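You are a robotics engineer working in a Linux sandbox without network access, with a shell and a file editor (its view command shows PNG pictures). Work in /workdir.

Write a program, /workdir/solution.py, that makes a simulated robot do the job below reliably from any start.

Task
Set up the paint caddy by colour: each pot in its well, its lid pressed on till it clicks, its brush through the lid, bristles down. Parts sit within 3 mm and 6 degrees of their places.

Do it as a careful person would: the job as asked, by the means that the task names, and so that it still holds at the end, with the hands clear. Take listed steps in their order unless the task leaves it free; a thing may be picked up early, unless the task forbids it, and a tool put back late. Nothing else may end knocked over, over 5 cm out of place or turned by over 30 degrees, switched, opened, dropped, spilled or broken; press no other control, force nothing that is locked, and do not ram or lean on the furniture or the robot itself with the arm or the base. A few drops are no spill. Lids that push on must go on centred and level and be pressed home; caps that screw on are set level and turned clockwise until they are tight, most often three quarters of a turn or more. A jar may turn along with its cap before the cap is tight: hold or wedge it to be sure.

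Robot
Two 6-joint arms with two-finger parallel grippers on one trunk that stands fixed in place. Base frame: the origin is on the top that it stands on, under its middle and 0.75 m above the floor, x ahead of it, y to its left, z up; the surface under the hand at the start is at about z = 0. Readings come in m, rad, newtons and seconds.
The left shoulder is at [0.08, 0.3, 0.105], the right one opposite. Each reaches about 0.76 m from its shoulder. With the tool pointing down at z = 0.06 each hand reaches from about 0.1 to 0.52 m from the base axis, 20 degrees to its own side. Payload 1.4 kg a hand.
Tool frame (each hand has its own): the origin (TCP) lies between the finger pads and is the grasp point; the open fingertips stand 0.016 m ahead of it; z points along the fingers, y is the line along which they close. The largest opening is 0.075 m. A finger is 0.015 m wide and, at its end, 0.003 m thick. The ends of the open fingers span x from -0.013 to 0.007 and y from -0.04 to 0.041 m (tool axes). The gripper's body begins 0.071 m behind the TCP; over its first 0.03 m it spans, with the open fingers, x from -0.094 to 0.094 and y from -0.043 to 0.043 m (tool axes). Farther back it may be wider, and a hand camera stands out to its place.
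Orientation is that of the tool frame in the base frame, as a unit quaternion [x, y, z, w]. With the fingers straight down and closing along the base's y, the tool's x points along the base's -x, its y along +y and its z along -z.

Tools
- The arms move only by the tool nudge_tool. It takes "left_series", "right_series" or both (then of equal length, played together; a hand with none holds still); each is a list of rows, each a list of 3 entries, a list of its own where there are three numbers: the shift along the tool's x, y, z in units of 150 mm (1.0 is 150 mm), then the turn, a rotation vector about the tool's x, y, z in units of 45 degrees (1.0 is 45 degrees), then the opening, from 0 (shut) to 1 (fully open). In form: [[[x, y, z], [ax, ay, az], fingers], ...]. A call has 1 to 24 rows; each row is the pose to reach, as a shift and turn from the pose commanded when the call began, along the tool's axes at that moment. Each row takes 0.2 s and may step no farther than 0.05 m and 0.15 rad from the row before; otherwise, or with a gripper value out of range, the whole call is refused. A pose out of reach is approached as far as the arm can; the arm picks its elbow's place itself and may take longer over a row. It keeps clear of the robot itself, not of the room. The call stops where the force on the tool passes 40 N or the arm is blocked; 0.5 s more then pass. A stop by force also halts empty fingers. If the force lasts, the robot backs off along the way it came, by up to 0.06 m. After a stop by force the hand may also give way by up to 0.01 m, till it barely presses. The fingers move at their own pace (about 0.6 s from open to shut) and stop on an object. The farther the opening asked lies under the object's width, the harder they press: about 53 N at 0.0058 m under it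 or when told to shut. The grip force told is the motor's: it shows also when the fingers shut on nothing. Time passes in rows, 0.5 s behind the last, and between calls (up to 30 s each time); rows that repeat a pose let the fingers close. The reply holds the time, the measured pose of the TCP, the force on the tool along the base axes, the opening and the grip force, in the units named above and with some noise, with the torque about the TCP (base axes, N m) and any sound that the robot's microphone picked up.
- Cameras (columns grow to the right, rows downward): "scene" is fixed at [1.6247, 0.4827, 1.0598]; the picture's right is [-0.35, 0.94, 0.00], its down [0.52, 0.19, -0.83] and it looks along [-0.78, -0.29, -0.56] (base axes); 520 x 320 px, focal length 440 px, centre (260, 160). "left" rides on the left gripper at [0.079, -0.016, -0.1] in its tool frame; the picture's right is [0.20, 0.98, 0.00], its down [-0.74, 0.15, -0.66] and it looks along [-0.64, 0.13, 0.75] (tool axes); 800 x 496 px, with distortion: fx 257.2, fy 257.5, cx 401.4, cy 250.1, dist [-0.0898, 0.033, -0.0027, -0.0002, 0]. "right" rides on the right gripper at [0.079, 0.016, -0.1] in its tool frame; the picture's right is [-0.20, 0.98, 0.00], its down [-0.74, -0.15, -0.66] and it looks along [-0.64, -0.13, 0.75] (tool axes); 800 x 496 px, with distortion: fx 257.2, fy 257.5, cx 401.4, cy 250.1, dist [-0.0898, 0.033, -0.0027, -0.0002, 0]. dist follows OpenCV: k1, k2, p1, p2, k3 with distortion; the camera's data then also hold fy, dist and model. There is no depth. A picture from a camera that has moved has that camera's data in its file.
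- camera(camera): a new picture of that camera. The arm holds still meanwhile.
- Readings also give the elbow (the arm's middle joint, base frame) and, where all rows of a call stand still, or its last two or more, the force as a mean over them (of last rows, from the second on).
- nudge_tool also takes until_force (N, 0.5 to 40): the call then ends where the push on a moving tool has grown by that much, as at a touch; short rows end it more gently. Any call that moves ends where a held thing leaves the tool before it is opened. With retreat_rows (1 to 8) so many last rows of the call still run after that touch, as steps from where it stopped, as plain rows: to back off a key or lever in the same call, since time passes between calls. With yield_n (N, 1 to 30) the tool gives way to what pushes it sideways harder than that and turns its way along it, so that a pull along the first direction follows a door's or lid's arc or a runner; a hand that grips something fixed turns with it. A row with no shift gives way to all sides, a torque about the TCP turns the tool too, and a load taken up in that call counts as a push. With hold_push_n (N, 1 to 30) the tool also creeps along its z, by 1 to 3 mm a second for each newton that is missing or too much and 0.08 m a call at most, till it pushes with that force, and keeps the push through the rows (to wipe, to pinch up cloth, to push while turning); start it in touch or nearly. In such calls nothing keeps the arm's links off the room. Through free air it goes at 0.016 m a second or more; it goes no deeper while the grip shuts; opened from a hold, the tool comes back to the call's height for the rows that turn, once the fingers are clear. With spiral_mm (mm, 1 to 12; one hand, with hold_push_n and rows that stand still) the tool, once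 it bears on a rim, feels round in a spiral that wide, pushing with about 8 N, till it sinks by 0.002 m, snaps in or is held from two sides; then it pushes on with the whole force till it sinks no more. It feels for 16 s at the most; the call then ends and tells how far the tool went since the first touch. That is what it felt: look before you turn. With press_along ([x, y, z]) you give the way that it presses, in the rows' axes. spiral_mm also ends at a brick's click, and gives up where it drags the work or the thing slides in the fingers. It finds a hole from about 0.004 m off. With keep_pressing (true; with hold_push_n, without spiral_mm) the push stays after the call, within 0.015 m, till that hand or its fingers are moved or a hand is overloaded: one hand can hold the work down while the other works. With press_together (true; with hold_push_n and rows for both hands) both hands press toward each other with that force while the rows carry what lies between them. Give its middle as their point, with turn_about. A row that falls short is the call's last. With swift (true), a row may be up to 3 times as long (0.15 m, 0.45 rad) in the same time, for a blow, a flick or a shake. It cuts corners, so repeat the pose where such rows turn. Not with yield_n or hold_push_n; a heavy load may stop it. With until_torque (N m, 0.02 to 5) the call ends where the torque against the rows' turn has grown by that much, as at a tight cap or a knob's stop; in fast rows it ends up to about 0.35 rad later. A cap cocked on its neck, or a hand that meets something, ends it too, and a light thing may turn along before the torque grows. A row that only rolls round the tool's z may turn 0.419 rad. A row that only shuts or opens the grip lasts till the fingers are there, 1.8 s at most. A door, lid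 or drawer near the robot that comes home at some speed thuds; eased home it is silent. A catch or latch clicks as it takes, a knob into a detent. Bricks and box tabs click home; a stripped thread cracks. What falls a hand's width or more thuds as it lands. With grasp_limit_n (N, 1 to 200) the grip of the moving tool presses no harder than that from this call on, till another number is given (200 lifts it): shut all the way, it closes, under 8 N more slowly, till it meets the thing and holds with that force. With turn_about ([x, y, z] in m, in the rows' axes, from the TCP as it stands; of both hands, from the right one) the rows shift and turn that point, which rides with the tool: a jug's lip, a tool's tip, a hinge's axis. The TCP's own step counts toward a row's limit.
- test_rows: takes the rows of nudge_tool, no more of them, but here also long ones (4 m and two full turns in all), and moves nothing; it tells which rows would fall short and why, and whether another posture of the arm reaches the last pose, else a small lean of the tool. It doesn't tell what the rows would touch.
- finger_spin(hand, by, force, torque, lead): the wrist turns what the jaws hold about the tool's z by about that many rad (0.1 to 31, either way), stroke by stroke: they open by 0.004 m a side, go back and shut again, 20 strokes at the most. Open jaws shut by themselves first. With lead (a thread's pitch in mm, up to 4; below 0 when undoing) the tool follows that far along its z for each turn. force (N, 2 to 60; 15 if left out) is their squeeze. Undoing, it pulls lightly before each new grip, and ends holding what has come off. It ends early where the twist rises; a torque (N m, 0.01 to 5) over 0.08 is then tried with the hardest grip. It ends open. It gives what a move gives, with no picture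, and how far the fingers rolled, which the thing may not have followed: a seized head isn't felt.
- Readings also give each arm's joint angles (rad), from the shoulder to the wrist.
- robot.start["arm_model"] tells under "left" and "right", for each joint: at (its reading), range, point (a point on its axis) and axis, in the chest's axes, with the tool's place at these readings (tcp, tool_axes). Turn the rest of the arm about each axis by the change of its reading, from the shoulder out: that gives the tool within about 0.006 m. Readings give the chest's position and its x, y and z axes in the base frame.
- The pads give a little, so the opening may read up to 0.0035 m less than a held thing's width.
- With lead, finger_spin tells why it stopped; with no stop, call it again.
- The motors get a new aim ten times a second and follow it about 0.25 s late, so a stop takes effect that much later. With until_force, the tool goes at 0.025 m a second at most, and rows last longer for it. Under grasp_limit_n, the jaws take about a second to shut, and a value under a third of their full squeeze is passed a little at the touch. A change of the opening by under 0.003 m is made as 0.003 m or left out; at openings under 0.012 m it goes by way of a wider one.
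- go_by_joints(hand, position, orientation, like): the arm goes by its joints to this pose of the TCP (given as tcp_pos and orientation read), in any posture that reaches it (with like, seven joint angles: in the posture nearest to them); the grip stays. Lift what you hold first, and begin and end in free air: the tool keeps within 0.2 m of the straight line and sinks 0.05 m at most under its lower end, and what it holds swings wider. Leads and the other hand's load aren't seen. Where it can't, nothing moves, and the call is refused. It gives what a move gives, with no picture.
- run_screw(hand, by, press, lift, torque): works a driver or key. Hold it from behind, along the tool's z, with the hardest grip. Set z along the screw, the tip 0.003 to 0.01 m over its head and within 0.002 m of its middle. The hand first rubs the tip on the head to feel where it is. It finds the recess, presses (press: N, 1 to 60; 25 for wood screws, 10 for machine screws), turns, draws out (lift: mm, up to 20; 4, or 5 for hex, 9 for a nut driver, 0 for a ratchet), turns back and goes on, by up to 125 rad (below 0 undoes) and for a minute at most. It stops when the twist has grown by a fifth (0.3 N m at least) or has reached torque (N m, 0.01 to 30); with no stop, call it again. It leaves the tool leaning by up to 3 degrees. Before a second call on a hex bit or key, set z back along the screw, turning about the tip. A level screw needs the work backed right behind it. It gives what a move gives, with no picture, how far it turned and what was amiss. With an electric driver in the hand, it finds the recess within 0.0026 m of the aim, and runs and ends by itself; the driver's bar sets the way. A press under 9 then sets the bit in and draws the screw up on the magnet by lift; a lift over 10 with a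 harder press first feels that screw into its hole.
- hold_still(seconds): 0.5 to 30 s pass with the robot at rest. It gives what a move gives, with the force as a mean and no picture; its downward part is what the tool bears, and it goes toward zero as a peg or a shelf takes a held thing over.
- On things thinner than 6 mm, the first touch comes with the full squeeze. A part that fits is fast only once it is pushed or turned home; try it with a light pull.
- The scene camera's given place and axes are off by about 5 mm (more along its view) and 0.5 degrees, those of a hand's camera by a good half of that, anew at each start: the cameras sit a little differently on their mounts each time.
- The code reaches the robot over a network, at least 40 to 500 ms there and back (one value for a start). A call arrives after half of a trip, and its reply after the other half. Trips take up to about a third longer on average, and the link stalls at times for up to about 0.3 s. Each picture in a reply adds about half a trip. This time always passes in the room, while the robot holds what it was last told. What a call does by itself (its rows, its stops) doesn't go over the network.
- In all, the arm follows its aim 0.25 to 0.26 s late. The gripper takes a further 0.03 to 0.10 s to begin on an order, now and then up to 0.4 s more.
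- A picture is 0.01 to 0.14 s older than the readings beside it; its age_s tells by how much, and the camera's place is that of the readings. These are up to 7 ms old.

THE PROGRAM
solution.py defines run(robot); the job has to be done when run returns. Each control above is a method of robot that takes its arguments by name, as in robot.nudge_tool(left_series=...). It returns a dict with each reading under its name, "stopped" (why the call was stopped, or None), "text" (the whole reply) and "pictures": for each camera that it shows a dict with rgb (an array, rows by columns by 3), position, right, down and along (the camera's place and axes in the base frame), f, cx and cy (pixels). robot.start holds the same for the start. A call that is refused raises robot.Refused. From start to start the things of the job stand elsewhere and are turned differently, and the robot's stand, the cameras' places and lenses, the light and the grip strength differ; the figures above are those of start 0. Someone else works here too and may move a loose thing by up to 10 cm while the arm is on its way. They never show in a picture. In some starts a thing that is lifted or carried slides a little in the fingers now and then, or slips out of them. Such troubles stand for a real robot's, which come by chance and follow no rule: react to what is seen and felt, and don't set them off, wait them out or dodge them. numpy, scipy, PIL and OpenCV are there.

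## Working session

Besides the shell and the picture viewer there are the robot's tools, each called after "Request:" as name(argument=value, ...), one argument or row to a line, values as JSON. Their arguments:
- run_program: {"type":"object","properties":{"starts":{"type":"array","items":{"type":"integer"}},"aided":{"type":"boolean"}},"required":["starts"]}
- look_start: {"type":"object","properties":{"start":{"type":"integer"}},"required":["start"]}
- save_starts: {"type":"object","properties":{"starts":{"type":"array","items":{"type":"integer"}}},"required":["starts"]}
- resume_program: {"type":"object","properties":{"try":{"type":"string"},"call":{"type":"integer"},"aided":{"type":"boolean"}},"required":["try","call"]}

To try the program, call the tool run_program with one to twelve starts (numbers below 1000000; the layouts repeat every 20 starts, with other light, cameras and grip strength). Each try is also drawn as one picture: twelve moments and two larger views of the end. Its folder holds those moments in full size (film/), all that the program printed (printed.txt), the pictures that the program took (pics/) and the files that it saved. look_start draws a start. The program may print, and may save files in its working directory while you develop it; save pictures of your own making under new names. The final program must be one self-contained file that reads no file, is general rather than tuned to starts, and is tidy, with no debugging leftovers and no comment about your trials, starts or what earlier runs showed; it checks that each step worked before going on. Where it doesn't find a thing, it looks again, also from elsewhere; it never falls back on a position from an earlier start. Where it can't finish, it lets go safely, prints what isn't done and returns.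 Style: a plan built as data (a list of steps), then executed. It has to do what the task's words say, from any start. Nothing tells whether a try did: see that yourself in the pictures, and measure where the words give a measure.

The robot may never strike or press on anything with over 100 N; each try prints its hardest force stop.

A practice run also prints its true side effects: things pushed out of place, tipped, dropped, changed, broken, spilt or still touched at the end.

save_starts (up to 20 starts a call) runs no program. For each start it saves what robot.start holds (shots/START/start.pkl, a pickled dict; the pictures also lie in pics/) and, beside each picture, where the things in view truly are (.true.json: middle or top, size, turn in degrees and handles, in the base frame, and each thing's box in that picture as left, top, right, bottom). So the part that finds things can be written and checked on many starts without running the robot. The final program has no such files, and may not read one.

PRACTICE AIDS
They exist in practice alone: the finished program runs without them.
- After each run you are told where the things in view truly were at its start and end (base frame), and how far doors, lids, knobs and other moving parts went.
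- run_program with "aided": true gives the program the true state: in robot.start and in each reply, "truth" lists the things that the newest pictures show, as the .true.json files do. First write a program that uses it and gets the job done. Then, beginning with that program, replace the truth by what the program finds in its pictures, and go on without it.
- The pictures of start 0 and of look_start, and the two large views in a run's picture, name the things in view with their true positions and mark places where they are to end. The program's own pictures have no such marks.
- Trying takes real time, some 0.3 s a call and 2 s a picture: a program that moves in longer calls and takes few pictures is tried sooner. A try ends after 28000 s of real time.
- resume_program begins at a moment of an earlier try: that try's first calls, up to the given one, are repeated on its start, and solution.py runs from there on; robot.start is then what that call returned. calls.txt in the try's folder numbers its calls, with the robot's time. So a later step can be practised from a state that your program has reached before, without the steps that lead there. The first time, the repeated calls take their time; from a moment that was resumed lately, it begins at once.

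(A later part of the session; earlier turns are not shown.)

```bash
cd /workdir; cat dev/shim.py; echo ------; cat dev/build.py; echo ------; cat dev/mock.py; echo -----; cat dev/replay.py; echo ----; cat dev/lib.py; cat dev/show.py
```

```text
# ---- dev shim
import pickle as _pickle, time as _time, traceback as _tb
np.set_printoptions(precision=1, suppress=True, linewidth=200)
_LOG = []
_STATE = {'t': 0, 'n': 0, 'pics': 0}
def dbg(*a):
    if len(a) == 1 and (a[0] is None or isinstance(a[0], list)): return
    print(f"[{_STATE['n']} p{_STATE['pics']} {_STATE['t']:.0f}s]", *a)
def mm(x): return np.asarray(x) * 1000
def desc(T): return f"{mm(T[:3,3])} ax{np.degrees(T[:2,2])}"
class _Logged:
    def __init__(self, robot):
        self._r = robot; self.start = robot.start; self.Refused = robot.Refused
    def __getattr__(self, name):
        def call(**kw):
            r = getattr(self._r, name)(**kw)
            _STATE['n'] += 1; _STATE['t'] = r.get('time') or _STATE['t']
            if name == 'camera': _STATE['pics'] += 1; _STATE['truth'] = r.get('truth')
            slim = dict(r); slim['pictures'] = {c: {k: v for k, v in p.items() if k != 'rgb'} for c, p in r.get('pictures', {}).items()}
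            _LOG.append((name, kw, slim))
            extra = [l for l in r['text'].splitlines() if not any(l.startswith(p) for p in ('time', 'left_', 'right_', 'chest', 'taken', 'left joints', 'right joints', 'truth'))]
            if extra or r['stopped']: dbg('REPLY', name, r['stopped'], extra)
            return r
        return call
_run = run
def run(robot):
    t = _time.time(); c = _time.process_time()
    try:
        _run(_Logged(robot))
    except Exception:
        _tb.print_exc(); print(_tb.format_exc())
    finally:
        for v in _KEPT: keep(v)
        if getattr(robot, 'replay', False) is not True:
            _pickle.dump((robot.start, _LOG), open('log.pkl', 'wb'))
        print('real', round(_time.time() - t), 'cpu', round(_time.process_time() - c))
Fit.__repr__ = lambda f: f"<{f.matched} s{f.support:.2f} c{f.coverage:.2f}>"

_KEPT = []
KEEP_DIR = '.'
def draw(view, scale=1):
    im = cv2.resize(np.clip(view.image, 0, 255).astype(np.uint8)[..., ::-1], None, fx=scale, fy=scale, interpolation=cv2.INTER_CUBIC).copy()
    for here, m, t in getattr(view, 'drawn', []):
        for p, a, b in zip(here, m, t):
            cv2.circle(im, tuple(np.rint((p + .5) * scale - .5).astype(int).tolist()), 0 if scale < 2 else 1, (255, 255, 255) if a else (255, 0, 255) if b else (255, 255, 0), -1)
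    return im
def keep(view):
    if KEEP_DIR != '.': cv2.imwrite(f"{KEEP_DIR}/p{view.number:03d}.png", draw(view, 2)[:700])
_vinit = View.__init__
def _vi(self, *a):
    _vinit(self, *a); self.number = _STATE['pics']
View.__init__ = _vi

import sys as _sys, types as _types, base64 as _b64, zlib as _zlib
_mod = _types.ModuleType('sol'); _sys.modules['sol'] = _mod
for _c in (Job, Arm, Table, Thing, View):
    _c.__module__ = 'sol'; setattr(_mod, _c.__name__, _c)
def _gs(self):
    return {k: v for k, v in self.__dict__.items() if k != 'robot'}
Job.__getstate__ = Arm.__getstate__ = _gs
def checkpoint(job, **extra):
    extra.pop('view', None)
    if KEEP_DIR == '.': _pickle.dump((job, extra, dict(_STATE)), open(f"ck_{_STATE['n']:04d}.pkl", 'wb'))
    print('CHECKPOINT', _STATE['n'])
def restore(robot):
    job, extra, state = _pickle.loads(_zlib.decompress(_b64.b64decode(RESUME)))
    _STATE.update(state)
    job.robot = robot
    for a in job.arms: a.robot = robot
    return job, extra
def later(view):
    if KEEP_DIR != '.': _KEPT.append(view)
def truth(thing):
    name = {'pot': 'pot', 'lid': 'lid', 'brush': 'brush'}[thing.kind]
    c = [t for t in _STATE.get('truth') or [] if name in t['name']]
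    if not c or thing.frame is None: return ''
    t = min(c, key=lambda t: distance(np.array(t['centre']), thing.middle))
    return f"TRUE mid {mm(t['centre'])} tilt {t['tilt']} mine-true {mm(thing.middle - t['centre'])}"
------
import sys,re
src=''.join(open('/workdir/src/'+f).read() for f in ['a_base.py','b_vision.py','c_arm.py','c2_table.py','d_job.py'])
if 'final' in sys.argv:
    src=''.join(l for l in src.splitlines(True) if not l.rstrip().endswith('# dbg') and not l.lstrip().startswith('dbg('))
else:
    src+=open('/workdir/dev/shim.py').read()
    for a in sys.argv[1:]:
        if a.endswith('.pkl'):
            import base64,zlib
            src+='\nRESUME=%r\n'%base64.b64encode(zlib.compress(open(a,'rb').read())).decode()
        elif a.endswith('.py'): src+='\n'+open(a).read()
        elif '=' in a: src+='\n'+a+'\n'
open('/workdir/solution.py','w').write(src)
------
"""mock.py LAYOUT [events...]: run solution.py on a kinematic toy robot (logic test only). events: drop:KIND:COLOUR:POSE  move:KIND:COLOUR  slide:KIND:COLOUR"""
import sys,pickle,json,glob,os,time,numpy as np,cv2,shutil
G={}; exec(compile(open('/workdir/solution.py').read(),'/workdir/solution.py','exec'),G); globals().update({k:v for k,v in G.items() if not k.startswith('__')})
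N=int(sys.argv[1]); EV=[a.split(':') for a in sys.argv[2:] if ':' in a]
start=pickle.load(open(f'/workdir/shots/{N}/start.pkl','rb'))
tr=json.load(open(glob.glob(f'/workdir/shots/{N}/pics/*scene*.true.json')[0])); tr=tr['things'] if 'things' in tr else tr
RGB=dict(red=(190,35,35),orange=(235,110,30),yellow=(240,195,35),green=(45,130,50),blue=(40,85,170),purple=(110,50,150))
rng=np.random.default_rng(N)
cad=[t for t in tr if 'caddy' in t['name']]
by=[t['centre'][1] for t in tr if 'brush' in t['name']]
cc=cad[0]['centre'] if cad else [.39,np.mean(by),0]
CAD=pose((cc[0],cc[1],CADDY_TOP)); W=dict(zip(COLOURS,carry(CAD,WELLS)))
things=[]
for kind in KINDS:
    cs=[t['centre'] for t in tr if kind in t['name']]
    while len(cs)<6:
        c=np.mean(cs,0)+np.r_[rng.uniform(-.13,.13,2),0]
        if min(distance(c[:2],np.array(t['centre'][:2])) for t in tr+[{'centre':x} for x in cs])>.08 and abs(c[1]-cc[1])>.19: cs.append(c)
    things+=[Thing(kind,col,pose((c[0],c[1],MAT))) for col,c in zip(rng.permutation(COLOURS),cs)]
SL=[t.frame.copy() for t in things if t.kind=='brush']
get=lambda k,c:[t for t in things if t.kind==k and t.colour==c][0]
class Robot:
    replay=True
    class Refused(Exception): pass
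    def __init__(s):
        s.start=start; s.t=0; s.a={n:Arm(s,n) for n in ('left','right')}; s.np=0
        for a in s.a.values(): a.cmd=a.reading.copy(); a.pos=a.reading.copy(); a.gap=.075; a.f=0; a.load=None; a.worst=1
    def reply(s,text='',stopped=None):
        r=dict(stopped=stopped,text=text,time=s.t,pictures={})
        for n,a in s.a.items():
            r.update({n+'_tcp_pos':a.pos[:3,3].tolist(),n+'_orientation':Rotation.from_matrix(a.pos[:3,:3]).as_quat().tolist(),n+'_finger_gap':a.gap,n+'_ft_force':[0,0,a.f],n+'_joint angles':np.insert(a.joints_for(a.pos),2,0).tolist(),n+'_grasp_force':53. if a.load else 0.})
        return r
    def support(s,t):
        foot=t.frame[:3,3]
        if lean(t.frame)>20: return -1
        for c,w in W.items():
            d=distance(foot[:2],w[:2]); pot=get('pot',c); inw=distance(pot.frame[:2,3],w[:2])<.003 and pot is not t
            if t.kind=='pot' and d<.002: return SEAT['pot']
            if t.kind=='lid' and inw and d<.05:
                return (SEAT['lid']+(0 if getattr(t,'clicked',0) else .002)) if distance(foot[:2],pot.frame[:2,3])<.0015 else MOUTH['lid']
            if t.kind=='brush' and inw and d<.03: return SEAT['brush'] if d<.008 else MOUTH['brush']
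        return CADDY_TOP if (np.abs(foot[:2]-CAD[:2,3])<CADDY_HALF[:2]).all() else MAT
    def go_by_joints(s,hand,position,orientation):
        a=s.a[hand]; a.cmd=pose(position,Rotation.from_quat(orientation).as_matrix()); a.pos=a.cmd.copy(); s.t+=1; return s.reply()
    def hold_still(s,seconds): s.t+=seconds; return s.reply()
    def nudge_tool(s,**kw):
        (key,rows),=kw.items(); a=s.a[key.split('_')[0]]; base=a.cmd; text=''; assert 1<=len(rows)<=24
        s.t+=.7
        for sh,ro,g in rows:
            new=base@pose(np.array(sh)*.15,turn(np.array(ro)*np.pi/4)); st=step_to(new,a.cmd); s.t+=.2
            if np.linalg.norm(st[3:])>.05 or np.linalg.norm(st[:3])>.15 or not 0<=g<=1: raise s.Refused('row too long')
            q=a.joints_for(new)
            if not ((q>a.limits[:,0])&(q<a.limits[:,1])).all(): return s.reply('hand out of reach')
            before=a.pos; a.cmd=new; a.pos=new.copy(); a.f=0
            if a.load:
                t=a.load; t.frame=a.pos@a.rel; sup=s.support(t); low=t.frame[2,3]
                if (before@a.rel)[2,3]<sup+.0002 and getattr(t,'rests',None) is not None: sup=t.rests
                t.rests=None
                if low<sup-1e-4 and sup>0:
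                    a.f=800*(sup-low); a.pos=raised(before,sup-(before@a.rel)[2,3]) if sup-low>.008 else raised(a.pos,sup-low); t.frame=a.pos@a.rel; t.rests=sup
                    if t.kind=='lid' and MAT<sup<.07 and sup>.05 and a.f>14 and not getattr(t,'clicked',0): t.clicked=1; t.rests=None; text='sound: a click'
                for e in list(EV):
                    if e[1:3]==[t.kind,t.colour] and t.frame[2,3]>a.lifted+.05:
                        if e[0]=='drop':
                            EV.remove(e); a.load=None; a.gap=0; m=t.middle*(1,1,0)+np.r_[rng.uniform(-.02,.02,2),0]; an=rng.uniform(0,6.3); ax=np.r_[np.cos(an),np.sin(an),0]
                            if t.kind=='brush': m=m+(-.045,0,0); ax=np.r_[0,np.sign(ax[0]),0]
                            t.frame={'up':pose(m+UP*MAT),'lying':standing(m-ax*t.height/2+UP*(MAT+t.radius),ax),'flipped':standing(m+UP*(MAT+t.height),-UP)}[e[3]]
                            print('MOCK drop',t,desc(t.frame)); return s.reply(stopped='the held thing left the tool')
                        if e[0]=='slide':
                            EV.remove(e); a.rel=pose(PINCH)@pose((0,0,.003),turn([0,.15,0]))@pose(-PINCH)@a.rel; t.frame=a.pos@a.rel
            for e in list(EV):
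                t=get(*e[1:3])
                if e[0]=='move' and distance(t.middle,a.pos[:3,3])<.13:
                    EV.remove(e)
                    for _ in range(200):
                        p=t.frame[:3,3]+np.r_[rng.uniform(-.07,.07,2),0]
                        if min(distance(p[:2],o.middle[:2]) for o in things if o is not t)>.065 and abs(p[1]-cc[1])>.17: t.frame=pose(p); print('MOCK move',t,mm(p)); break
            want=g*.075; a.gap=want if not a.load else max(want,a.gap)
            if a.load and want>2*a.load.radius:
                t=a.load; a.load=None; t.rests=None; sup=s.support(t); print('MOCK release',t,desc(t.frame),'above %.1f'%mm(t.frame[2,3]-sup))
                if lean(t.frame)<20: t.frame=pose((*t.frame[:2,3],sup))
            elif not a.load and want<.004:
                for t in things:
                    p=carry(inverse(t.frame)@a.pos,PINCH[None])[0]
                    if np.hypot(*p[:2])<.011 and 0<p[2]<t.height+.003:
                        a.load=t; a.rel=inverse(a.pos)@t.frame; a.rel[1,3]-=carry(a.rel,UP[None]*p[2])[0,1]; a.gap=2*t.radius-.0015; a.lifted=t.frame[2,3]
            q=a.joints_for(a.pos)[None]; a.errors*=0
            sol=Solids([POLE,(raised(CAD,-CADDY_HALF[2]),CADDY_HALF,False)]+[t.solid() for t in things if t is not a.load and distance(t.middle,a.pos[:3,3])<.4 and not (a.gap<.004 and distance(t.middle,a.pos[:3,3])<.06)])
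            c=a.clearance(q,a.gap,sol,MAT-.003)[0]
            if c<-.002: print('MOCK HIT',a.name,'%.1f'%mm(c),mm(a.pos[:3,3]))
        return s.reply(text)
    def camera(s,camera):
        a=s.a[camera]; p=dict(start['pictures'][camera]); eye=a.pos@a.mount; s.t+=.25; s.np+=1
        im=np.full((496,800,3),135,np.uint8); v=View.__new__(View); v.focal=np.array([p['f'],p['fy']]); v.centre=np.array([p['cx'],p['cy']]); v.distortion=p['dist']; v.eye=eye
        def poly(pts,col):
            loc=(pts-eye[:3,3])@eye[:3,:3]; ok=(loc[:,2]>.012)&(np.abs(loc[:,:2]).max(1)<2.6*loc[:,2])
            if ok.sum()>3:
                m=np.zeros((496*2,1600),np.uint8); cv2.fillConvexPoly(big,cv2.convexHull(np.rint((v.pixels(pts[ok])*2+.5)*16).astype(np.int32)),col,cv2.LINE_8,4)
        big=np.full((992,1600,3),135,np.uint8)
        an=np.linspace(0,2*np.pi,48); circ=np.c_[np.cos(an),np.sin(an),0*an]
        def body(fr,prof,col):
            for (r0,h0),(r1,h1) in zip(prof,prof[1:]):
                n=max(1,int((h1-h0)/.015))
                for k in range(n): poly(carry(fr,np.vstack([circ*(r0+(r1-r0)*u/n)+UP*(h0+(h1-h0)*u/n) for u in (k,k+1)])),col)
        for c,w in W.items(): poly(w+circ*.0358,RGB[c])
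        items=[(t.middle,t) for t in things]+[(f[:3,3]+UP*.03,f) for f in SL]
        for m,t in sorted(items,key=lambda i:-distance(i[0][:2],eye[:2,3])+i[0][2]*.05):
            if not isinstance(t,Thing): body(t,PROFILES['sleeve'],(190,170,150)); continue
            prof=PROFILES[t.kind]; z=t.frame[2,3]
            if t.kind=='brush' and z<.03 and lean(t.frame)<20: prof=[(.0052,(.069 if z<.012 else .077)-z)]+prof[1:]
            if t.kind=='pot' and .012<z<.03 and lean(t.frame)<20: prof=[(.025,.037-z),prof[-1]]
            body(t.frame,prof,RGB[t.colour])
        for h in FINGER_HULLS:
            for side in (-1,1): poly(carry(a.pos,(h+[0,a.gap/2,0])*[1,side,1]),(45,45,45))
        im=cv2.GaussianBlur(cv2.resize(big,(800,496),interpolation=cv2.INTER_AREA),(0,0),.6); im[380:,250:550]=(52,50,51)
        cv2.imwrite(f'/tmp/mock/{s.np:03d}.png',im[...,::-1])
        p['rgb']=im; return dict(stopped=None,text='',pictures={camera:p})
shutil.rmtree('/tmp/mock',ignore_errors=True); os.makedirs('/tmp/mock'); os.chdir('/tmp/mock')
if 'ov' in sys.argv: os.makedirs('/tmp/ov',exist_ok=True); G['KEEP_DIR']='/tmp/ov'
r=Robot()
if 'prof' in sys.argv:
    import cProfile,pstats; cProfile.run('G["run"](r)','/tmp/prof'); pstats.Stats('/tmp/prof').sort_stats('cumtime').print_stats(50)
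else: G['run'](r)
bad=[f'{t} {desc(pose(-np.r_[W[t.colour][:2],SEAT[t.kind]])@t.frame)}' for t in things if distance(t.frame[:3,3],np.r_[W[t.colour][:2],SEAT[t.kind]])>.003 or (t.kind=='lid' and not getattr(t,'clicked',0))]
print('MOCK END t=%.0f pics=%d'%(r.t,r.np),'bad:',len(bad),bad[:4])
-----
"""replay.py RUN [own] [prof]: feed a run's replies to its own solution.py (own) or the current one; overlays go to /tmp/ov"""
import sys,pickle,glob,os,numpy as np,cv2,shutil
run=glob.glob(f'/workdir/runs/{int(sys.argv[1]):03d}_*')[0]
start,log=pickle.load(open(run+'/log.pkl','rb'))
pics=sorted((f for f in glob.glob(run+'/pics/*.png') if not os.path.basename(f).startswith('000')),key=lambda f:int(os.path.basename(f).split('_')[0]))
class End(BaseException): pass
class Robot:
    replay=True
    class Refused(Exception): pass
    def __init__(s): s.start=start; s.i=0; s.p=0
    def __getattr__(s,name):
        def call(**kw):
            if s.i>=len(log): raise End('log ends')
            n,k,r=log[s.i]; s.i+=1
            if n!=name: raise End(f'diverged at {s.i}: {name} for {n}')
            if n=='camera':
                r=dict(r); r['pictures']={c:dict(p,rgb=cv2.imread(pics[s.p])[...,::-1]) for c,p in r['pictures'].items()}; s.p+=1
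            return r
        return call
path=run+'/solution.py' if 'own' in sys.argv else '/workdir/solution.py'
G={}; exec(compile(open(path).read(),path,'exec'),G)
if 'prof' not in sys.argv:
    shutil.rmtree('/tmp/ov',ignore_errors=True); os.makedirs('/tmp/ov'); G['KEEP_DIR']='/tmp/ov'
if 'prof' not in sys.argv:
    _pic=G['Job'].picture
    def picture(self,arm):
        v=_pic(self,arm); im,lb=v.image,v.labels; v.image=np.float16(im)
        pickle.dump((self,arm,v,G['_STATE'].get('truth')),open(f'/tmp/ov/s{v.number:03d}.pkl','wb')); v.image=im; return v
    G['Job'].picture=picture
def go():
    try: G['run'](Robot())
    except End as e: print(e)
if 'prof' in sys.argv:
    import cProfile,pstats; cProfile.run('go()','/tmp/prof'); pstats.Stats('/tmp/prof').sort_stats('cumtime').print_stats(45)
else: go()
----
import pickle,time,sys,json,glob,os
_src=''.join(open('/workdir/src/'+f).read() for f in ['a_base.py','b_vision.py','c_arm.py','c2_table.py','d_job.py'] if os.path.exists('/workdir/src/'+f))
if 'def run(' not in _src: _src+='\ndef run(robot): pass\n'
open('/tmp/lib_src.py','w').write(_src+open('/workdir/dev/shim.py').read())
exec(compile(open('/tmp/lib_src.py').read(),'/tmp/lib_src.py','exec'))

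def state(n,d='/tmp/ov'):
    job,arm,v,tr=pickle.load(open(f'{d}/s{n:03d}.pkl','rb')); v.image=np.float32(v.image); _STATE['truth']=tr; return job,arm,v
"""show.py RUN|ov n n n ...: montage of numbered pictures -> v.png"""
import sys,glob,os,cv2,numpy as np
ns=[int(a) for a in sys.argv[2:] if a.isdigit()]
if sys.argv[1]=='ov': ims=[cv2.imread(f'/tmp/ov/p{n:03d}.png')[:,300:1300] for n in ns]
else:
    run=glob.glob(f'/workdir/runs/{int(sys.argv[1]):03d}_*')[0]
    pics=sorted((f for f in glob.glob(run+'/pics/*.png') if not os.path.basename(f).startswith('000')),key=lambda f:int(os.path.basename(f).split('_')[0]))
    ims=[cv2.imread(pics[n-1])[:340] for n in ns]
    if 'zoom' in sys.argv: ims=[cv2.resize(i[:310,200:600],None,fx=2,fy=2,interpolation=cv2.INTER_CUBIC) for i in ims]
for n,i in zip(ns,ims): cv2.putText(i,str(n),(5,i.shape[0]-8),0,.8,(255,255,255),2)
if len(ims)%2 and len(ims)>1: ims.append(0*ims[0])
cv2.imwrite('/workdir/v.png',np.vstack([np.hstack(ims[i:i+2]) for i in range(0,len(ims),2)]))
```

```bash
cd /workdir; ls runs runs/007* ; cat runs/007*/printed.txt | cut -c1-200 | head -220
```

```text
runs:
002_start7
003_start7
004_start7
005_start7
006_start2
006_start4
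006_start7
007_start7
008_start7

runs/007_start7:
calls.txt
ck_0062.pkl
ck_0088.pkl
ck_0100.pkl
ck_0117.pkl
ck_0128.pkl
ck_0145.pkl
ck_0172.pkl
ck_0200.pkl
film
film.png
log.pkl
pics
printed.txt
solution.py
[2 p0 4s] go left 2 [[398.0, 295.0, 209.0], [316.0, 436.0, 210.0]]
[5 p1 10s] go left 2 [[320.0, 436.0, 209.0], [299.0, 283.0, 210.0]]
[7 p2 13s] go left 2 [[303.0, 283.0, 208.0], [254.0, 159.0, 210.0]]
[10 p3 20s] mount [ 74.7 -15.3 -92.8]
[10 p3 20s] spot ['purple', 'blue', 'green', 'yellow', 'orange', 'red'] [395.1 -82.7  46.7] ax[-2.1  0.7] <295 s0.78 c0.98>
[10 p3 20s] sight left <296 s0.79 c0.98> off [-0. -0. -0. -0.  0.  0.]
[10 p3 20s] go left 2 [[252.0, 163.0, 205.0], [305.0, 414.0, 210.0]]
[11 p3 29s] go right 2 [[390.0, -221.0, 209.0], [254.0, -159.0, 210.0]]
[14 p4 34s] go right 2 [[259.0, -158.0, 210.0], [344.0, -360.0, 210.0]]
[16 p5 40s] go right 2 [[342.0, -357.0, 210.0], [316.0, -436.0, 210.0]]
[18 p6 44s] mount [  83.    17.4 -102. ]
[18 p6 44s] spot ['purple', 'blue', 'green', 'yellow', 'orange', 'red'] [391.9 -73.5  30.9] ax[-0.3  1.7] <384 s1.00 c1.00>
[18 p6 44s] sight right <384 s1.00 c1.00> off [-0.  0.  0. -0. -0.  0.]
[18 p6 44s] go right 2 [[318.0, -430.0, 213.0], [299.0, 7.0, 216.0]]
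[20 p7 52s] sight right <338 s0.99 c0.89> off [-16.6   5.9  -5.5   5.6  -9.1   3.3]
[20 p7 52s] go right 2 [[293.0, 9.0, 215.0], [211.0, -181.0, 213.0]]
[22 p8 56s] sight right <282 s0.86 c0.85> off [-2.7  4.1 -5.3  0.  -2.  -1.1]
[22 p8 56s] go right 2 [[214.0, -177.0, 216.0], [305.0, -414.0, 210.0]]
[23 p8 61s] go left 2 [[301.0, 416.0, 209.0], [301.0, -0.0, 206.0]]
[25 p9 66s] sight left <380 s1.00 c0.99> off [-18.   -6.9   2.    0.   -3.8   2.9]
[25 p9 66s] go left 2 [[300.0, 3.0, 205.0], [191.0, -8.0, 205.0]]
[27 p10 71s] sight left <319 s0.95 c0.88> off [-11.    2.6   4.   -0.6  -3.1   4. ]
[27 p10 71s] sight left <0 s0.00 c0.00> off [0. 0. 0. 0. 0. 0.]
[27 p10 71s] sight left <0 s0.00 c0.00> off [0. 0. 0. 0. 0. 0.]
[27 p10 71s] sight right <122 s1.00 c0.32> off [-5.9  6.6  0.2 -5.5 -0.2 -1.1]
[27 p10 71s] sight right <0 s0.00 c0.00> off [0. 0. 0. 0. 0. 0.]
[27 p10 71s] caddy [390.7 -67.6  37. ] ax[0. 0.] ['purple', 'blue', 'green', 'yellow', 'orange', 'red'] [array([-22.6,   4.4,  -3.7,  25.6,  -7.1,   0.3,  -1.5,  78.2,  22.1,  -3.1,  -2.9,  -0.1,   1.
[27 p10 71s] search red pot [416. 324.   9.] [0.  0.8 0.  0.  0.  0.  0.  0.  0.  0. ] -> [415.2 324.    7.3] ax[ 0. -0.] <88 s0.96 c1.00>
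[27 p10 71s] search orange pot [264. 188.   9.] [0.  0.  0.8 0.  0.  0.  0.  0.  0.  0. ] -> [264.5 188.3   8.9] ax[-0. -0.] <69 s0.92 c0.82>
[27 p10 71s] search yellow pot [436. 212.   9.] [0.  0.1 0.9 0.  0.  0.  0.8 0.  0.7 0. ] -> [439.7 210.4   6.4] ax[-0.  0.] <80 s0.87 c1.00>
[27 p10 71s] search green pot [372. 136.   9.] [0.  0.  1.  0.  0.  0.  0.8 0.  1.  0. ] -> [371.2 136.2   7.7] ax[-0. -0.] <80 s0.87 c1.00>
[27 p10 71s] search blue pot [456. 140.   9.] [ 0.  -0.   1.   0.   0.   0.   0.8  0.   0.8  0. ] -> [459.9 137.6   7.4] ax[-0.  0.] <81 s0.88 c1.00>
[27 p10 71s] search purple pot [292. 296.   9.] [0. 1. 0. 0. 0. 0. 0. 0. 0. 0.] -> [292.9 297.5   6.5] ax[ 0.  -0.1] <81 s0.88 c1.00>
[27 p10 71s] search red lid [ 376. -272.    9.] [0.  0.  0.  0.  1.  0.  0.8 1.  1.  0. ] -> [ 376.  -273.     8.6] ax[0. 0.] <68 s0.97 c1.00>
[27 p10 71s] search orange lid [ 464. -356.    9.] [0. 0. 0. 0. 1. 0. 0. 0. 0. 0.] -> [ 465.  -356.9    8.7] ax[0. 0.] <67 s0.96 c1.00>
[27 p10 71s] search yellow lid [476. 244.   9.] [0.  0.  0.  0.  0.  0.  0.  0.  0.3 0. ] -> [476. 244.   9.] ax[0. 0.] <0 s0.00 c0.00>
[27 p10 71s] search green lid [ 464. -272.    9.] [0.  0.  0.  0.6 1.  0.  0.  0.  0.  0. ] -> [ 463.5 -271.7    9. ] ax[0. 0.] <67 s0.96 c1.00>
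[27 p10 71s] search blue lid [ 288. -276.    9.] [0.  0.  0.  0.  0.  0.  0.  0.9 0.  0. ] -> [ 289.8 -274.8    8.5] ax[-0.  0.] <70 s1.00 c1.00>
[27 p10 71s] search purple lid [ 340. -352.    9.] [0. 0. 0. 0. 1. 0. 0. 1. 0. 0.] -> [ 338.  -352.6    8.9] ax[0. 0.] <64 s0.91 c1.00>
[27 p10 71s] search red brush [ 252. -144.    9.] [0.  0.  0.  1.  0.  0.  0.1 0.9 0.7 1. ] -> [ 252.8 -145.7    8.4] ax[-0.  0.] <70 s0.96 c1.00>
[27 p10 71s] search orange brush [248.   4.   9.] [0.  0.  0.6 0.7 0.  0.  0.8 0.9 0.8 1. ] -> [249.8   4.7   9. ] ax[0. 0.] <68 s0.93 c1.00>
[27 p10 71s] search yellow brush [252. -92.   9.] [0.  0.  0.  0.5 0.  0.  0.9 0.9 0.9 0.9] -> [250.8 -93.8   9.6] ax[-0. -0.] <63 s0.90 c0.96>
[27 p10 71s] search green brush [ 252. -196.    9.] [0. 0. 0. 1. 0. 0. 0. 1. 0. 1.] -> [ 253.  -196.5    9. ] ax[ 0. -0.] <63 s0.86 c1.00>
[27 p10 71s] search blue brush [248.  56.   9.] [0.  0.  0.8 0.  0.  0.  0.7 0.  0.8 1. ] -> [248.4  54.9   9.4] ax[0.  0.1] <67 s0.93 c0.99>
[27 p10 71s] search purple brush [252. -44.   9.] [0.  0.  0.  1.  0.  0.  0.9 1.  0.9 0.8] -> [249.9 -44.7   8.8] ax[0. 0.] <66 s0.97 c0.92>
[27 p10 71s] find yellow lid
[27 p10 71s] go left 2 [[192.0, -2.0, 200.0], [305.0, 414.0, 210.0]]
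[28 p10 80s] go right 2 [[302.0, -410.0, 208.0], [250.0, -280.0, 215.0]]
[30 p11 83s] sight right <314 s0.97 c0.84> off [ 0.7  3.8  3.6 -1.7  1.4  0.3]
[30 p11 83s] find yellow lid
[30 p11 83s] go right 2 [[257.0, -280.0, 216.0], [247.0, -338.0, 215.0]]
[32 p12 86s] sight right <271 s0.88 c0.80> off [-0.4 -1.4 -1.1  0.3 -1.8  0.4]
[32 p12 86s] search blue pot [ 260. -292.    9.] [0.3] -> [ 260.6 -293.3    6.9] ax[-0. -0.] <26 s0.41 c0.70>
[32 p12 86s] find yellow lid
[32 p12 86s] go right 2 [[251.0, -339.0, 216.0], [305.0, -415.0, 210.0]]
[33 p12 91s] go left 2 [[306.0, 415.0, 206.0], [249.0, -141.0, 202.0]]
[36 p13 99s] sight left <221 s1.00 c0.58> off [-7.1  0.3  4.1  0.5 -1.   2.7]
[36 p13 99s] search yellow lid [ 188. -316.    9.] [0.8] -> [ 188.  -316.7    8.4] ax[0. 0.] <68 s0.97 c1.00>
[36 p13 99s] search blue lid [ 288. -280.    9.] [0.7] -> [ 289.4 -274.2    8.9] ax[-0.  0.] <27 s1.00 c0.39>
[36 p13 99s] search purple lid [ 340. -348.    9.] [0.5] -> [ 339.4 -352.2    9. ] ax[ 0. -0.] <24 s0.96 c0.36>
[36 p13 99s] choose orange pot [264.5 188.3   8.9] ax[-0. -0.] left cost 9.2 tilt 30.0 yaw -30.0  [434.7 -66.9  17. ]
[36 p13 99s] go left 3 [[250.0, -137.0, 202.0], [295.0, 145.0, 139.0], [260.0, 191.0, 111.0]]
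[38 p14 109s] sight left <158 s0.78 c0.53> off [ 2.  -9.7  5.9  2.7  0.4  4.6]
[38 p14 109s] search orange lid [312. 160.   9.] [0.4] -> [312. 160.   9.] ax[0. 0.] <0 s0.00 c0.00>
[38 p14 109s] search orange lid [308. 180.   9.] [0.3] -> [308. 180.   9.] ax[0. 0.] <0 s0.00 c0.00>
[38 p14 109s] pick orange pot [264.8 187.6   6.5] ax[-0. -0.] change [ 0.4 -0.1  0.   0.3 -0.8 -2.4] hand off [ 3.9 18.2 -1.  -2.2 -0.6 55.1]
[39 p14 111s]    glide [-0.8 -1.9 46.9] [-1.3  7.1  0.7] [ 0.3 -0.6  1.6]
[40 p14 112s]    step [-0.1 -1.4 39.2] [-0.   2.3 -1. ] [ 0.  -0.5  1. ]
[41 p14 113s]    step [ 1.   0.9 35.1] [ 2.  -2.2  2. ] [ 0.5 -0.8  1.6]
[42 p14 114s]    step [ 0.6  0.5 25. ] [-0.5 -6.1 -0.6] [ 0.9 -0.4  0.7]
[43 p14 115s]    step [-0.2  1.6 12.6] [-1.6 -7.9  1.4] [ 0.2 -0.5  1.4]
[44 p14 116s]    step [-0.4 -0.3  0.7] [-0.3 -8.6 -2.8] [-0.6  1.2  1.9]
[45 p14 118s] gap 48.5
[46 p14 120s] gap 48.5
[46 p14 120s] go left 2 [[258.0, 191.0, 122.0], [431.0, -63.0, 151.0]]
[47 p14 124s] gap 48.5
[48 p15 124s] load orange pot <64 s0.98 c0.71> swell 0.10 slip [ 0.4 11.8 -0.3 -0.6  0.4 -3.3]
[48 p15 124s] sight left <188 s1.00 c0.49> off [ 4.3  4.2  4.4 -1.5  0.2 -3.3]
[48 p15 124s] hover [ 1.8  2.4 98. ] ax[0.1 0.1] TRUE mid [435. -72. 144.] tilt 1 mine-true [ 0.6  7.5 -4.5]
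[49 p15 126s]    glide [-0.6  3.3 29.9] [14.8 20.2 -1.1] [ 3.7 -3.5  1.7]
[50 p15 127s]    step [-0.   1.  28.9] [-0.3  4.  -1.6] [ 1.5 -0.8  0.5]
[51 p15 128s]    step [ 0.3 -0.8 28.6] [-3.1  0.4 -4.2] [ 0.9 -0.5 -0.2]
[52 p15 129s]    step [ 0.1 -0.7 25.7] [-3.1  0.4 -4.2] [ 1.6 -3.   1.7]
[53 p15 130s]    step [-0.3 -0.2 24.3] [-0.6  1.4 -4. ] [-0.4 -0.4 -0.4]
[54 p15 131s]    step [-0.5  0.  17.3] [-0.6  1.4 -4. ] [ 2.8 -3.2  0.5]
[55 p15 132s]    step [ 0.4 -1.  15.4] [-5.6 -0.6 -4.5] [ 0.7 -1.3  0.9]
[56 p15 133s]    step [-0.8  0.6  6. ] [-0.7  1.4 -4. ] [ 2.4 -1.9  0.7]
[57 p15 134s]    step [-0.2 -0.   2.6] [-3.8 -1.4 -4. ] [ 2.1 -1.5  0.3]
[58 p15 135s]    step [ 0.6 -1.1  2.1] [-7.7 -4.5 -3.1] [-0.7  0.2 -0.1]
[59 p15 136s]    step [ 1.1 -0.8 -0. ] [-8.4 -6.3 -2.9] [ 2.4 -2.6  1.2]
[59 p15 136s] left -0.0
[62 p16 139s] sight left <196 s1.00 c0.51> off [ 2.3  1.1  3.5 -1.6  0.6 -0.9]
[62 p16 139s] placed orange pot [ 5.2 -4.  -3.1] ax[-4.8  4.1] <36 s0.88 c0.45> TRUE mid [435. -75.  45.] tilt 0 mine-true [ 0.6  7.6 -0. ]
[62 p16 139s] placed orange pot [ 0.   0.4 -0.5] ax[0. 0.] <31 s0.72 c0.47> TRUE mid [435. -75.  45.] tilt 0 mine-true [ 0.6  7.6 -0. ]
CHECKPOINT 62
[62 p16 139s] choose green pot [372.6 136.4   7.1] ax[-0.  0.] left cost 6.8 tilt 15.0 yaw -30.0  [345.4  19.7  17. ]
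[62 p16 139s] go left 2 [[432.0, -65.0, 120.0], [370.0, 138.0, 110.0]]
[64 p17 144s] sight left <295 s0.95 c0.81> off [ 5.2  4.1 -0.6 -2.2  1.6 -3.2]
[64 p17 144s] search green lid [408. 120.   9.] [0.4] -> [401.6 120.3   8.9] ax[0. 0.] <10 s0.91 c0.16>
[64 p17 144s] pick green pot [370.7 137.4   9.1] ax[-0. -0.] change [ 0.3 -0.1  0.  -1.8  1.   2. ] hand off [-6.2 -4.3 -2.3  6.4 -5.1 55.8]
[65 p17 146s]    glide [ 0.6 -1.  46.9] [2.9 9.7 2.3] [ 1.9 -1.2  1.5]
[66 p17 147s]    step [-1.4  0.4 36.5] [1.9 5.9 2.4] [ 2.4 -0.8  1.4]
[67 p17 148s]    step [-0.3 -0.3 35.5] [-1.4  0.7  2.4] [ 1.6 -1.9  0.5]
[68 p17 149s]    step [ 0.8 -1.1 25.5] [-3.8 -9.   2.1] [ 1.8 -0.6  1.5]
[69 p17 150s]    step [-0.6  0.1 13.6] [-3.9 -9.1  2.1] [ 0.5 -0.7  0.2]
[70 p17 151s]    step [1.4 0.7 4.9] [-10.6 -17.8   3.3] [-0.3 -0.7  0.1]
[71 p17 152s]    step [-0.   0.6  0.2] [ -8.6 -18.4   3.5] [ 0.2 -0.5  0.9]
[72 p17 154s] gap 48.8
[73 p17 156s] gap 48.8
[73 p17 156s] go left 2 [[367.0, 141.0, 121.0], [343.0, 22.0, 152.0]]
[74 p17 158s] gap 48.8
[75 p18 158s] load green pot <55 s1.00 c0.60> swell 0.02 slip [-2.  20.1  0.6 -1.1  0.4  1.2]
[75 p18 158s] sight left <195 s1.00 c0.51> off [-3.3  2.8 -5.3 -0.8 -0.9  0.3]
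[75 p18 158s] hover [ 1.8  3.9 87.7] ax[ 0.2 -1.1] TRUE mid [347.  17. 134.] tilt 1 mine-true [ 0.   5.7 -1.2]
[76 p18 160s]    glide [ 0.9  2.3 34. ] [13.7  6.2 11.1] [ 2.9 -2.1  0.6]
[77 p18 161s]    step [-0.3  1.  30.8] [4.2 3.3 4.3] [ 3.  -3.2  0.7]
[78 p18 162s]    step [ 1.2 -0.6 28.8] [ 0.9 -3.8  4.8] [ 2.3 -1.3  1.1]
[79 p18 163s]    step [-0.1  0.4 25.4] [3.6 1.4 2.7] [ 0.6 -1.6 -0.1]
[80 p18 164s]    step [ 0.1 -0.1 21.1] [ 2.  -2.2  2.9] [ 1.4 -1.9  0.4]
[81 p18 165s]    step [ 0.1 -0.6 14.8] [-0.7 -3.4  1.9] [ 0.3  0.6 -0.2]
[82 p18 166s]    step [ 0.1 -0.4  9.8] [-1.6 -5.2  2. ] [ 1.1 -2.   0.5]
[83 p18 167s]    step [0.1 0.3 4.2] [-2.7 -6.8  3.9] [ 3.  -3.2  0.8]
[84 p18 168s]    step [ 0.2 -0.3  2.1] [-4.5 -6.   3.6] [ 0.  -0.4  0.7]
[85 p18 169s]    step [ 0.1 -0.7  0.3] [-5.  -7.9  2. ] [ 0.9 -0.2  0.7]
[85 p18 169s] left 0.3
[88 p19 171s] sight left <240 s0.94 c0.66> off [-2.1  0.5 -2.7 -0.5 -0.8  0.6]
[88 p19 171s] placed green pot [ 3.1 -4.1 -5.5] ax[-0.2  2.7] <41 s0.89 c0.50> TRUE mid [345.  13.  45.] tilt 0 mine-true [0.2 6.2 0.3]
[88 p19 171s] placed green pot [-0.2  1.8 -0.5] ax[0. 0.] <35 s0.78 c0.49> TRUE mid [345.  13.  45.] tilt 0 mine-true [0.2 6.2 0.3]
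CHECKPOINT 88
[88 p19 171s] choose orange lid [ 466.2 -356.7    8.5] ax[-0.  0.] right cost 10.1 tilt 20.0 yaw -22.0  [434.7 -66.9  60. ]
[88 p19 171s] go left 2 [[341.0, 24.0, 114.0], [305.0, 414.0, 210.0]]
[89 p19 179s] go right 2 [[301.0, -410.0, 208.0], [463.0, -355.0, 71.0]]
[91 p20 182s] sight right <0 s0.00 c0.00> off [0. 0. 0. 0. 0. 0.]
[91 p20 182s] pick orange lid [ 465.8 -355.1    8.6] ax[0. 0.] change [ 0.   0.2  0.  -0.4  1.7  0.1] hand off [12.9  9.9  3.7 -5.3 -1.6 43.6]
[92 p20 184s]    glide [-0.2 -1.4 39.5] [  9.2 -11.7   4.4] [-0.1 -0.8  1.2]
[93 p20 185s]    step [-0.2  1.6 22.5] [-3.  -1.5  3.5] [ 1.1 -0.8  1.3]
[94 p20 186s]    step [ 0.4  1.3 21.2] [-3.1 -1.5  3.5] [ 0.5 -0.3  1.4]
[95 p20 187s]    step [0.9 0.2 9.4] [-2.8 -1.6  1.5] [-0.1 -0.7  1.2]
[96 p20 188s]    step [ 0.5 -0.6 -0.1] [-4.4 -1.4 -0.8] [0.3 0.5 0.3]
[97 p20 190s] gap 55.4
[98 p20 192s] gap 55.4
[98 p20 192s] go right 2 [[464.0, -354.0, 93.0], [433.0, -69.0, 131.0]]
[99 p20 196s] gap 55.4
[100 p21 196s] load orange lid <39 s0.91 c0.61> swell -0.00 slip [  3.1 -10.6  -1.1  -0.6  -0.5  -0.4]
[100 p21 196s] sight right <224 s1.00 c0.58> off [ 4.1  2.2  3.2 -0.8  0.4  0.8]
[100 p21 196s] hover [ 2.2 -3.  50.9] ax[-1.2  0.2] TRUE mid [435. -78. 120.] tilt 1 mine-true [ 1.1  8.4 -0.3]
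[100 p21 196s] pot [-1.3 -1.8 -0.3] ax[-0. -0.] <17 s0.89 c0.21> before [ 0.   0.4 -0.5] ax[0. 0.] TRUE mid [435. -75.  45.] tilt 0 mine-true [-0.2  8.5 -0.5]
CHECKPOINT 100
[101 p21 198s]    glide [ 0.8 -2.4 36.9] [ -2.4 -12.5 -12.3] [1.1 0.5 1.4]
[102 p21 199s]    step [-0.6  0.8 24.1] [-0.4  1.  -2.9] [0.6 0.9 0.9]
[103 p21 200s]    step [-0.   0.4 19.8] [-0.5  0.9 -2.9] [-0.3 -0.3  0.5]
[104 p21 201s]    step [ 0.2 -0.4 15.7] [-3.   2.1 -3.2] [-1.1 -0.9  1.2]
[105 p21 202s]    step [ 0.5 -0.  11.5] [ 0.2 -0.9 -3. ] [1.3 0.2 0.9]
[106 p21 203s]    step [-0.6 -0.2  6.3] [-3.   2.1 -3.2] [ 0.6 -0.3  0.1]
[107 p21 204s]    step [0.1 0.9 3.3] [ 0.3 -1.2 -2.4] [1.2 0.9 1.3]
[108 p21 205s]    step [0.3 0.3 1.3] [ 1.  -3.1 -2.4] [0.9 0.4 3.2]
[109 p21 206s]    step [1.2 0.6 1.2] [ 3.5 -4.3 -2.2] [3.2 1.9 5.6]
[109 p21 206s] left 1.2
[110 p21 207s] press 8 [ 1.1 -0.4  0.3] ax[-0.3 -0.1] [-1.6 -0.6  8.6] 0
[111 p21 209s] press 16 [ 0.8 -0.5 -1. ] ax[-0.1  0.1] [-2.3 -1.5 16. ] 0
[112 p21 211s] REPLY nudge_tool None ['heard: snap']
[112 p21 211s] press 24 [-0.3 -0.2 -3. ] ax[0.  0.4] [-2.7 -2.  23. ] 0
[113 p21 213s] press 32 [-2.  -1.8 -9.6] ax[0.8 0.9] [-1.  -1.4 30.3] 0
[114 p21 218s] eased [ 1.5  0.2 -0.5] ax[-0.6  0.1] [-3.1 -1.5  3.4]
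[117 p22 220s] sight right <227 s1.00 c0.59> off [ 1.4  4.   1.5 -0.5 -0.2  0.5]
[117 p22 220s] placed orange lid [0.5 0.5 0.6] ax[-1.3 -0.8] <44 s1.00 c0.63> TRUE mid [435. -74.  69.] tilt 0 mine-true [ 1.2  7.7 -1.3]
[117 p22 220s] placed orange lid [1.1 0.8 0.2] ax[-0. -0.] <44 s1.00 c0.63> TRUE mid [435. -74.  69.] tilt 0 mine-true [ 1.2  7.7 -1.3]
CHECKPOINT 117
[117 p22 220s] choose green lid [ 464.3 -270.1    8.5] ax[0. 0.] right cost 8.8 tilt 20.0 yaw 0.0  [345.4  19.7  60. ]
[117 p22 220s] go right 3 [[432.0, -68.0, 119.0], [472.0, -148.0, 121.0], [461.0, -270.0, 71.0]]
[119 p23 227s] sight right <83 s1.00 c0.22> off [-3.1  3.2 -3.8  0.4 -1.2 -0.4]
[119 p23 227s] pick green lid [ 464.6 -271.7    8.7] ax[0. 0.] change [ 0.  -0.3  0.   0.3 -1.6  0.2] hand off [ 1.5 12.6 15.3  0.1  4.5 38. ]
[120 p23 229s]    glide [-0.2  0.9 29.8] [0.9 8.2 7.1] [-1.3  0.1 -0.3]
[121 p23 230s]    step [ 1.8  0.7 27.5] [ 1.1 -1.6  7.3] [1.9 1.3 1.6]
[122 p23 231s]    step [-1.8  0.4 18. ] [1.3 4.2 5.2] [1.5 0.1 1.3]
[123 p23 232s]    step [ 2.1  0.4 14.2] [  3.9 -18.    5.9] [-0.3 -0.1  0.7]
[124 p23 233s]    step [0.9 0.5 1. ] [  3.8 -15.7   5.9] [0.1 0.4 0.9]
[125 p23 235s] gap 55.9
[126 p23 237s] gap 55.9
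[126 p23 237s] go right 3 [[460.0, -271.0, 93.0], [431.0, -111.0, 132.0], [345.0, 17.0, 132.0]]
[127 p23 244s] gap 55.9
[128 p24 244s] load green lid <45 s0.98 c0.66> swell -0.00 slip [ 1.8  1.6 -0.7 -1.1 -0.5 -0.9]
[128 p24 244s] sight right <153 s1.00 c0.40> off [ 6.8  4.3  4.6  1.2 -0.2 -0.2]
[128 p24 244s] hover [ 2.4 -2.  52.2] ax[-0.6  0.3] TRUE mid [348.  12. 120.] tilt 1 mine-true [0.6 5.2 0.6]
[128 p24 244s] pot [-0.6 -1.3 -0.3] ax[-0.  0.] <13 s0.62 c0.23> before [-0.2  1.8 -0.5] ax[0. 0.] TRUE mid [345.  14.  45.] tilt 0 mine-true [ 0.2  7.5 -0.5]
CHECKPOINT 128
[129 p24 245s]    glide [ 1.5 -3.4 33.5] [ -7.2  -4.5 -16.3] [1.1 0.7 1.1]
[130 p24 246s]    step [ 1.2  0.8 26.6] [ 5.3 -5.9 -3.3] [ 0.3 -0.9  0.1]
[131 p24 247s]    step [-0.2  0.2 18.6] [ 2.7 -0.8  0.5] [0.2 0.2 0.8]
[132 p24 248s]    step [-1.1 -0.5 13.1] [1.4 0.7 0.7] [-0.6 -0.1  1.6]
[133 p24 249s]    step [-1.2 -0.1 12.1] [1.4 0.7 0.7] [-0.2 -1.5  0.1]
[134 p24 250s]    step [ 0.   0.2 10.4] [ 4.  -2.8  3. ] [ 0.4 -0.6  1.2]
[135 p24 251s]    step [0.3 0.1 5.1] [ 2.7 -1.3  3.2] [-0.4 -0.7  0.9]
[136 p24 252s]    step [-0.1 -0.3  2.8] [1.3 0.1 3.4] [2.  0.5 3. ]
[137 p24 253s]    step [ 0.1 -0.5  1.9] [ 1.2 -2.7  2.9] [ 1.9 -0.3  6.9]
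[137 p24 253s] left 1.9
[138 p24 254s] press 8 [ 0.4 -1.5  1.6] ax[-0.2  0. ] [-0.5 -1.5  7.6] 0
[139 p24 256s] press 16 [ 1.1 -2.2  0.5] ax[-0.2  0.2] [-1.  -1.2 15.4] 0
[140 p24 258s] REPLY nudge_tool None ['heard: snap']
[140 p24 258s] press 24 [ 0.9 -3.5 -1.9] ax[0.1 0.4] [-1.7 -1.7 23.1] 0
[141 p24 260s] press 32 [-1.6 -4.6 -8.1] ax[0.6 1.2] [-1.3 -1.6 31.6] 0
[142 p24 265s] eased [ 0.5 -1.2  0.8] ax[-0.3 -0.2] [-1.6 -1.6  5.4]
[145 p25 268s] sight right <154 s1.00 c0.40> off [ 5.7  3.1 -0.8  0.9 -0.6  0.1]
[145 p25 268s] placed green lid [0.3 1.4 0.8] ax[-0.1 -0.1] <43 s0.93 c0.66> TRUE mid [347.  15.  69.] tilt 0 mine-true [-1.4  5.3 -0. ]
[145 p25 268s] placed green lid [0.5 2.2 0.2] ax[-0. -0.] <43 s0.93 c0.66> TRUE mid [347.  15.  69.] tilt 0 mine-true [-1.4  5.3 -0. ]
CHECKPOINT 145
[145 p25 268s] choose orange brush [249.8   4.7   9. ] ax[0. 0.] right cost 5.5 tilt 35.0 yaw 82.0  [434.7 -66.9  19. ]
[145 p25 268s] go right 3 [[345.0, 16.0, 116.0], [317.0, 30.0, 184.0], [249.0, -1.0, 204.0]]
[147 p26 272s] sight right <131 s1.00 c0.34> off [ 7.8  4.4  2.2  0.6  1.  -1.4]
[147 p26 272s] pick orange brush [249.4   4.6   9.1] ax[ 0. -0.] change [ 0.8  0.1 -0.  -0.4 -0.2  0.1] hand off [ -9.9 -17.7  -2.5   7.1   3.5  63.1]
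[148 p26 274s]    glide [ 3.6  0.6 51.6] [-16.4  -4.   -2.9] [1.7 1.4 1.6]
[149 p26 275s]    step [ 0.6 -1.1 47.7] [-1.9  0.7 -0.7] [1.3 1.7 0.7]
[150 p26 276s]    step [-0.1  0.2 44.1] [-0.6  1.2  2.5] [1.3 2.  0.5]
[151 p26 277s]    step [-1.7 -0.  31.6] [-0.1  4.4  1.9] [2.2 2.6 2. ]
[152 p26 278s]    step [-0.8 -0.5 19.6] [0.9 3.4 0.3] [1.  2.  0.8]
[153 p26 279s]    step [0.5 0.6 9.1] [ 3.9  1.  -1.9] [1.6 2.9 1.3]
[154 p26 280s]    step [-1.2 -1.4 -2. ] [-3.   5.7 -2.1] [1.6 1.6 0.6]
[155 p26 281s] gap 9.4
[156 p26 283s] gap 9.4
[156 p26 283s] go right 2 [[249.0, -3.0, 211.0], [428.0, -71.0, 233.0]]
```

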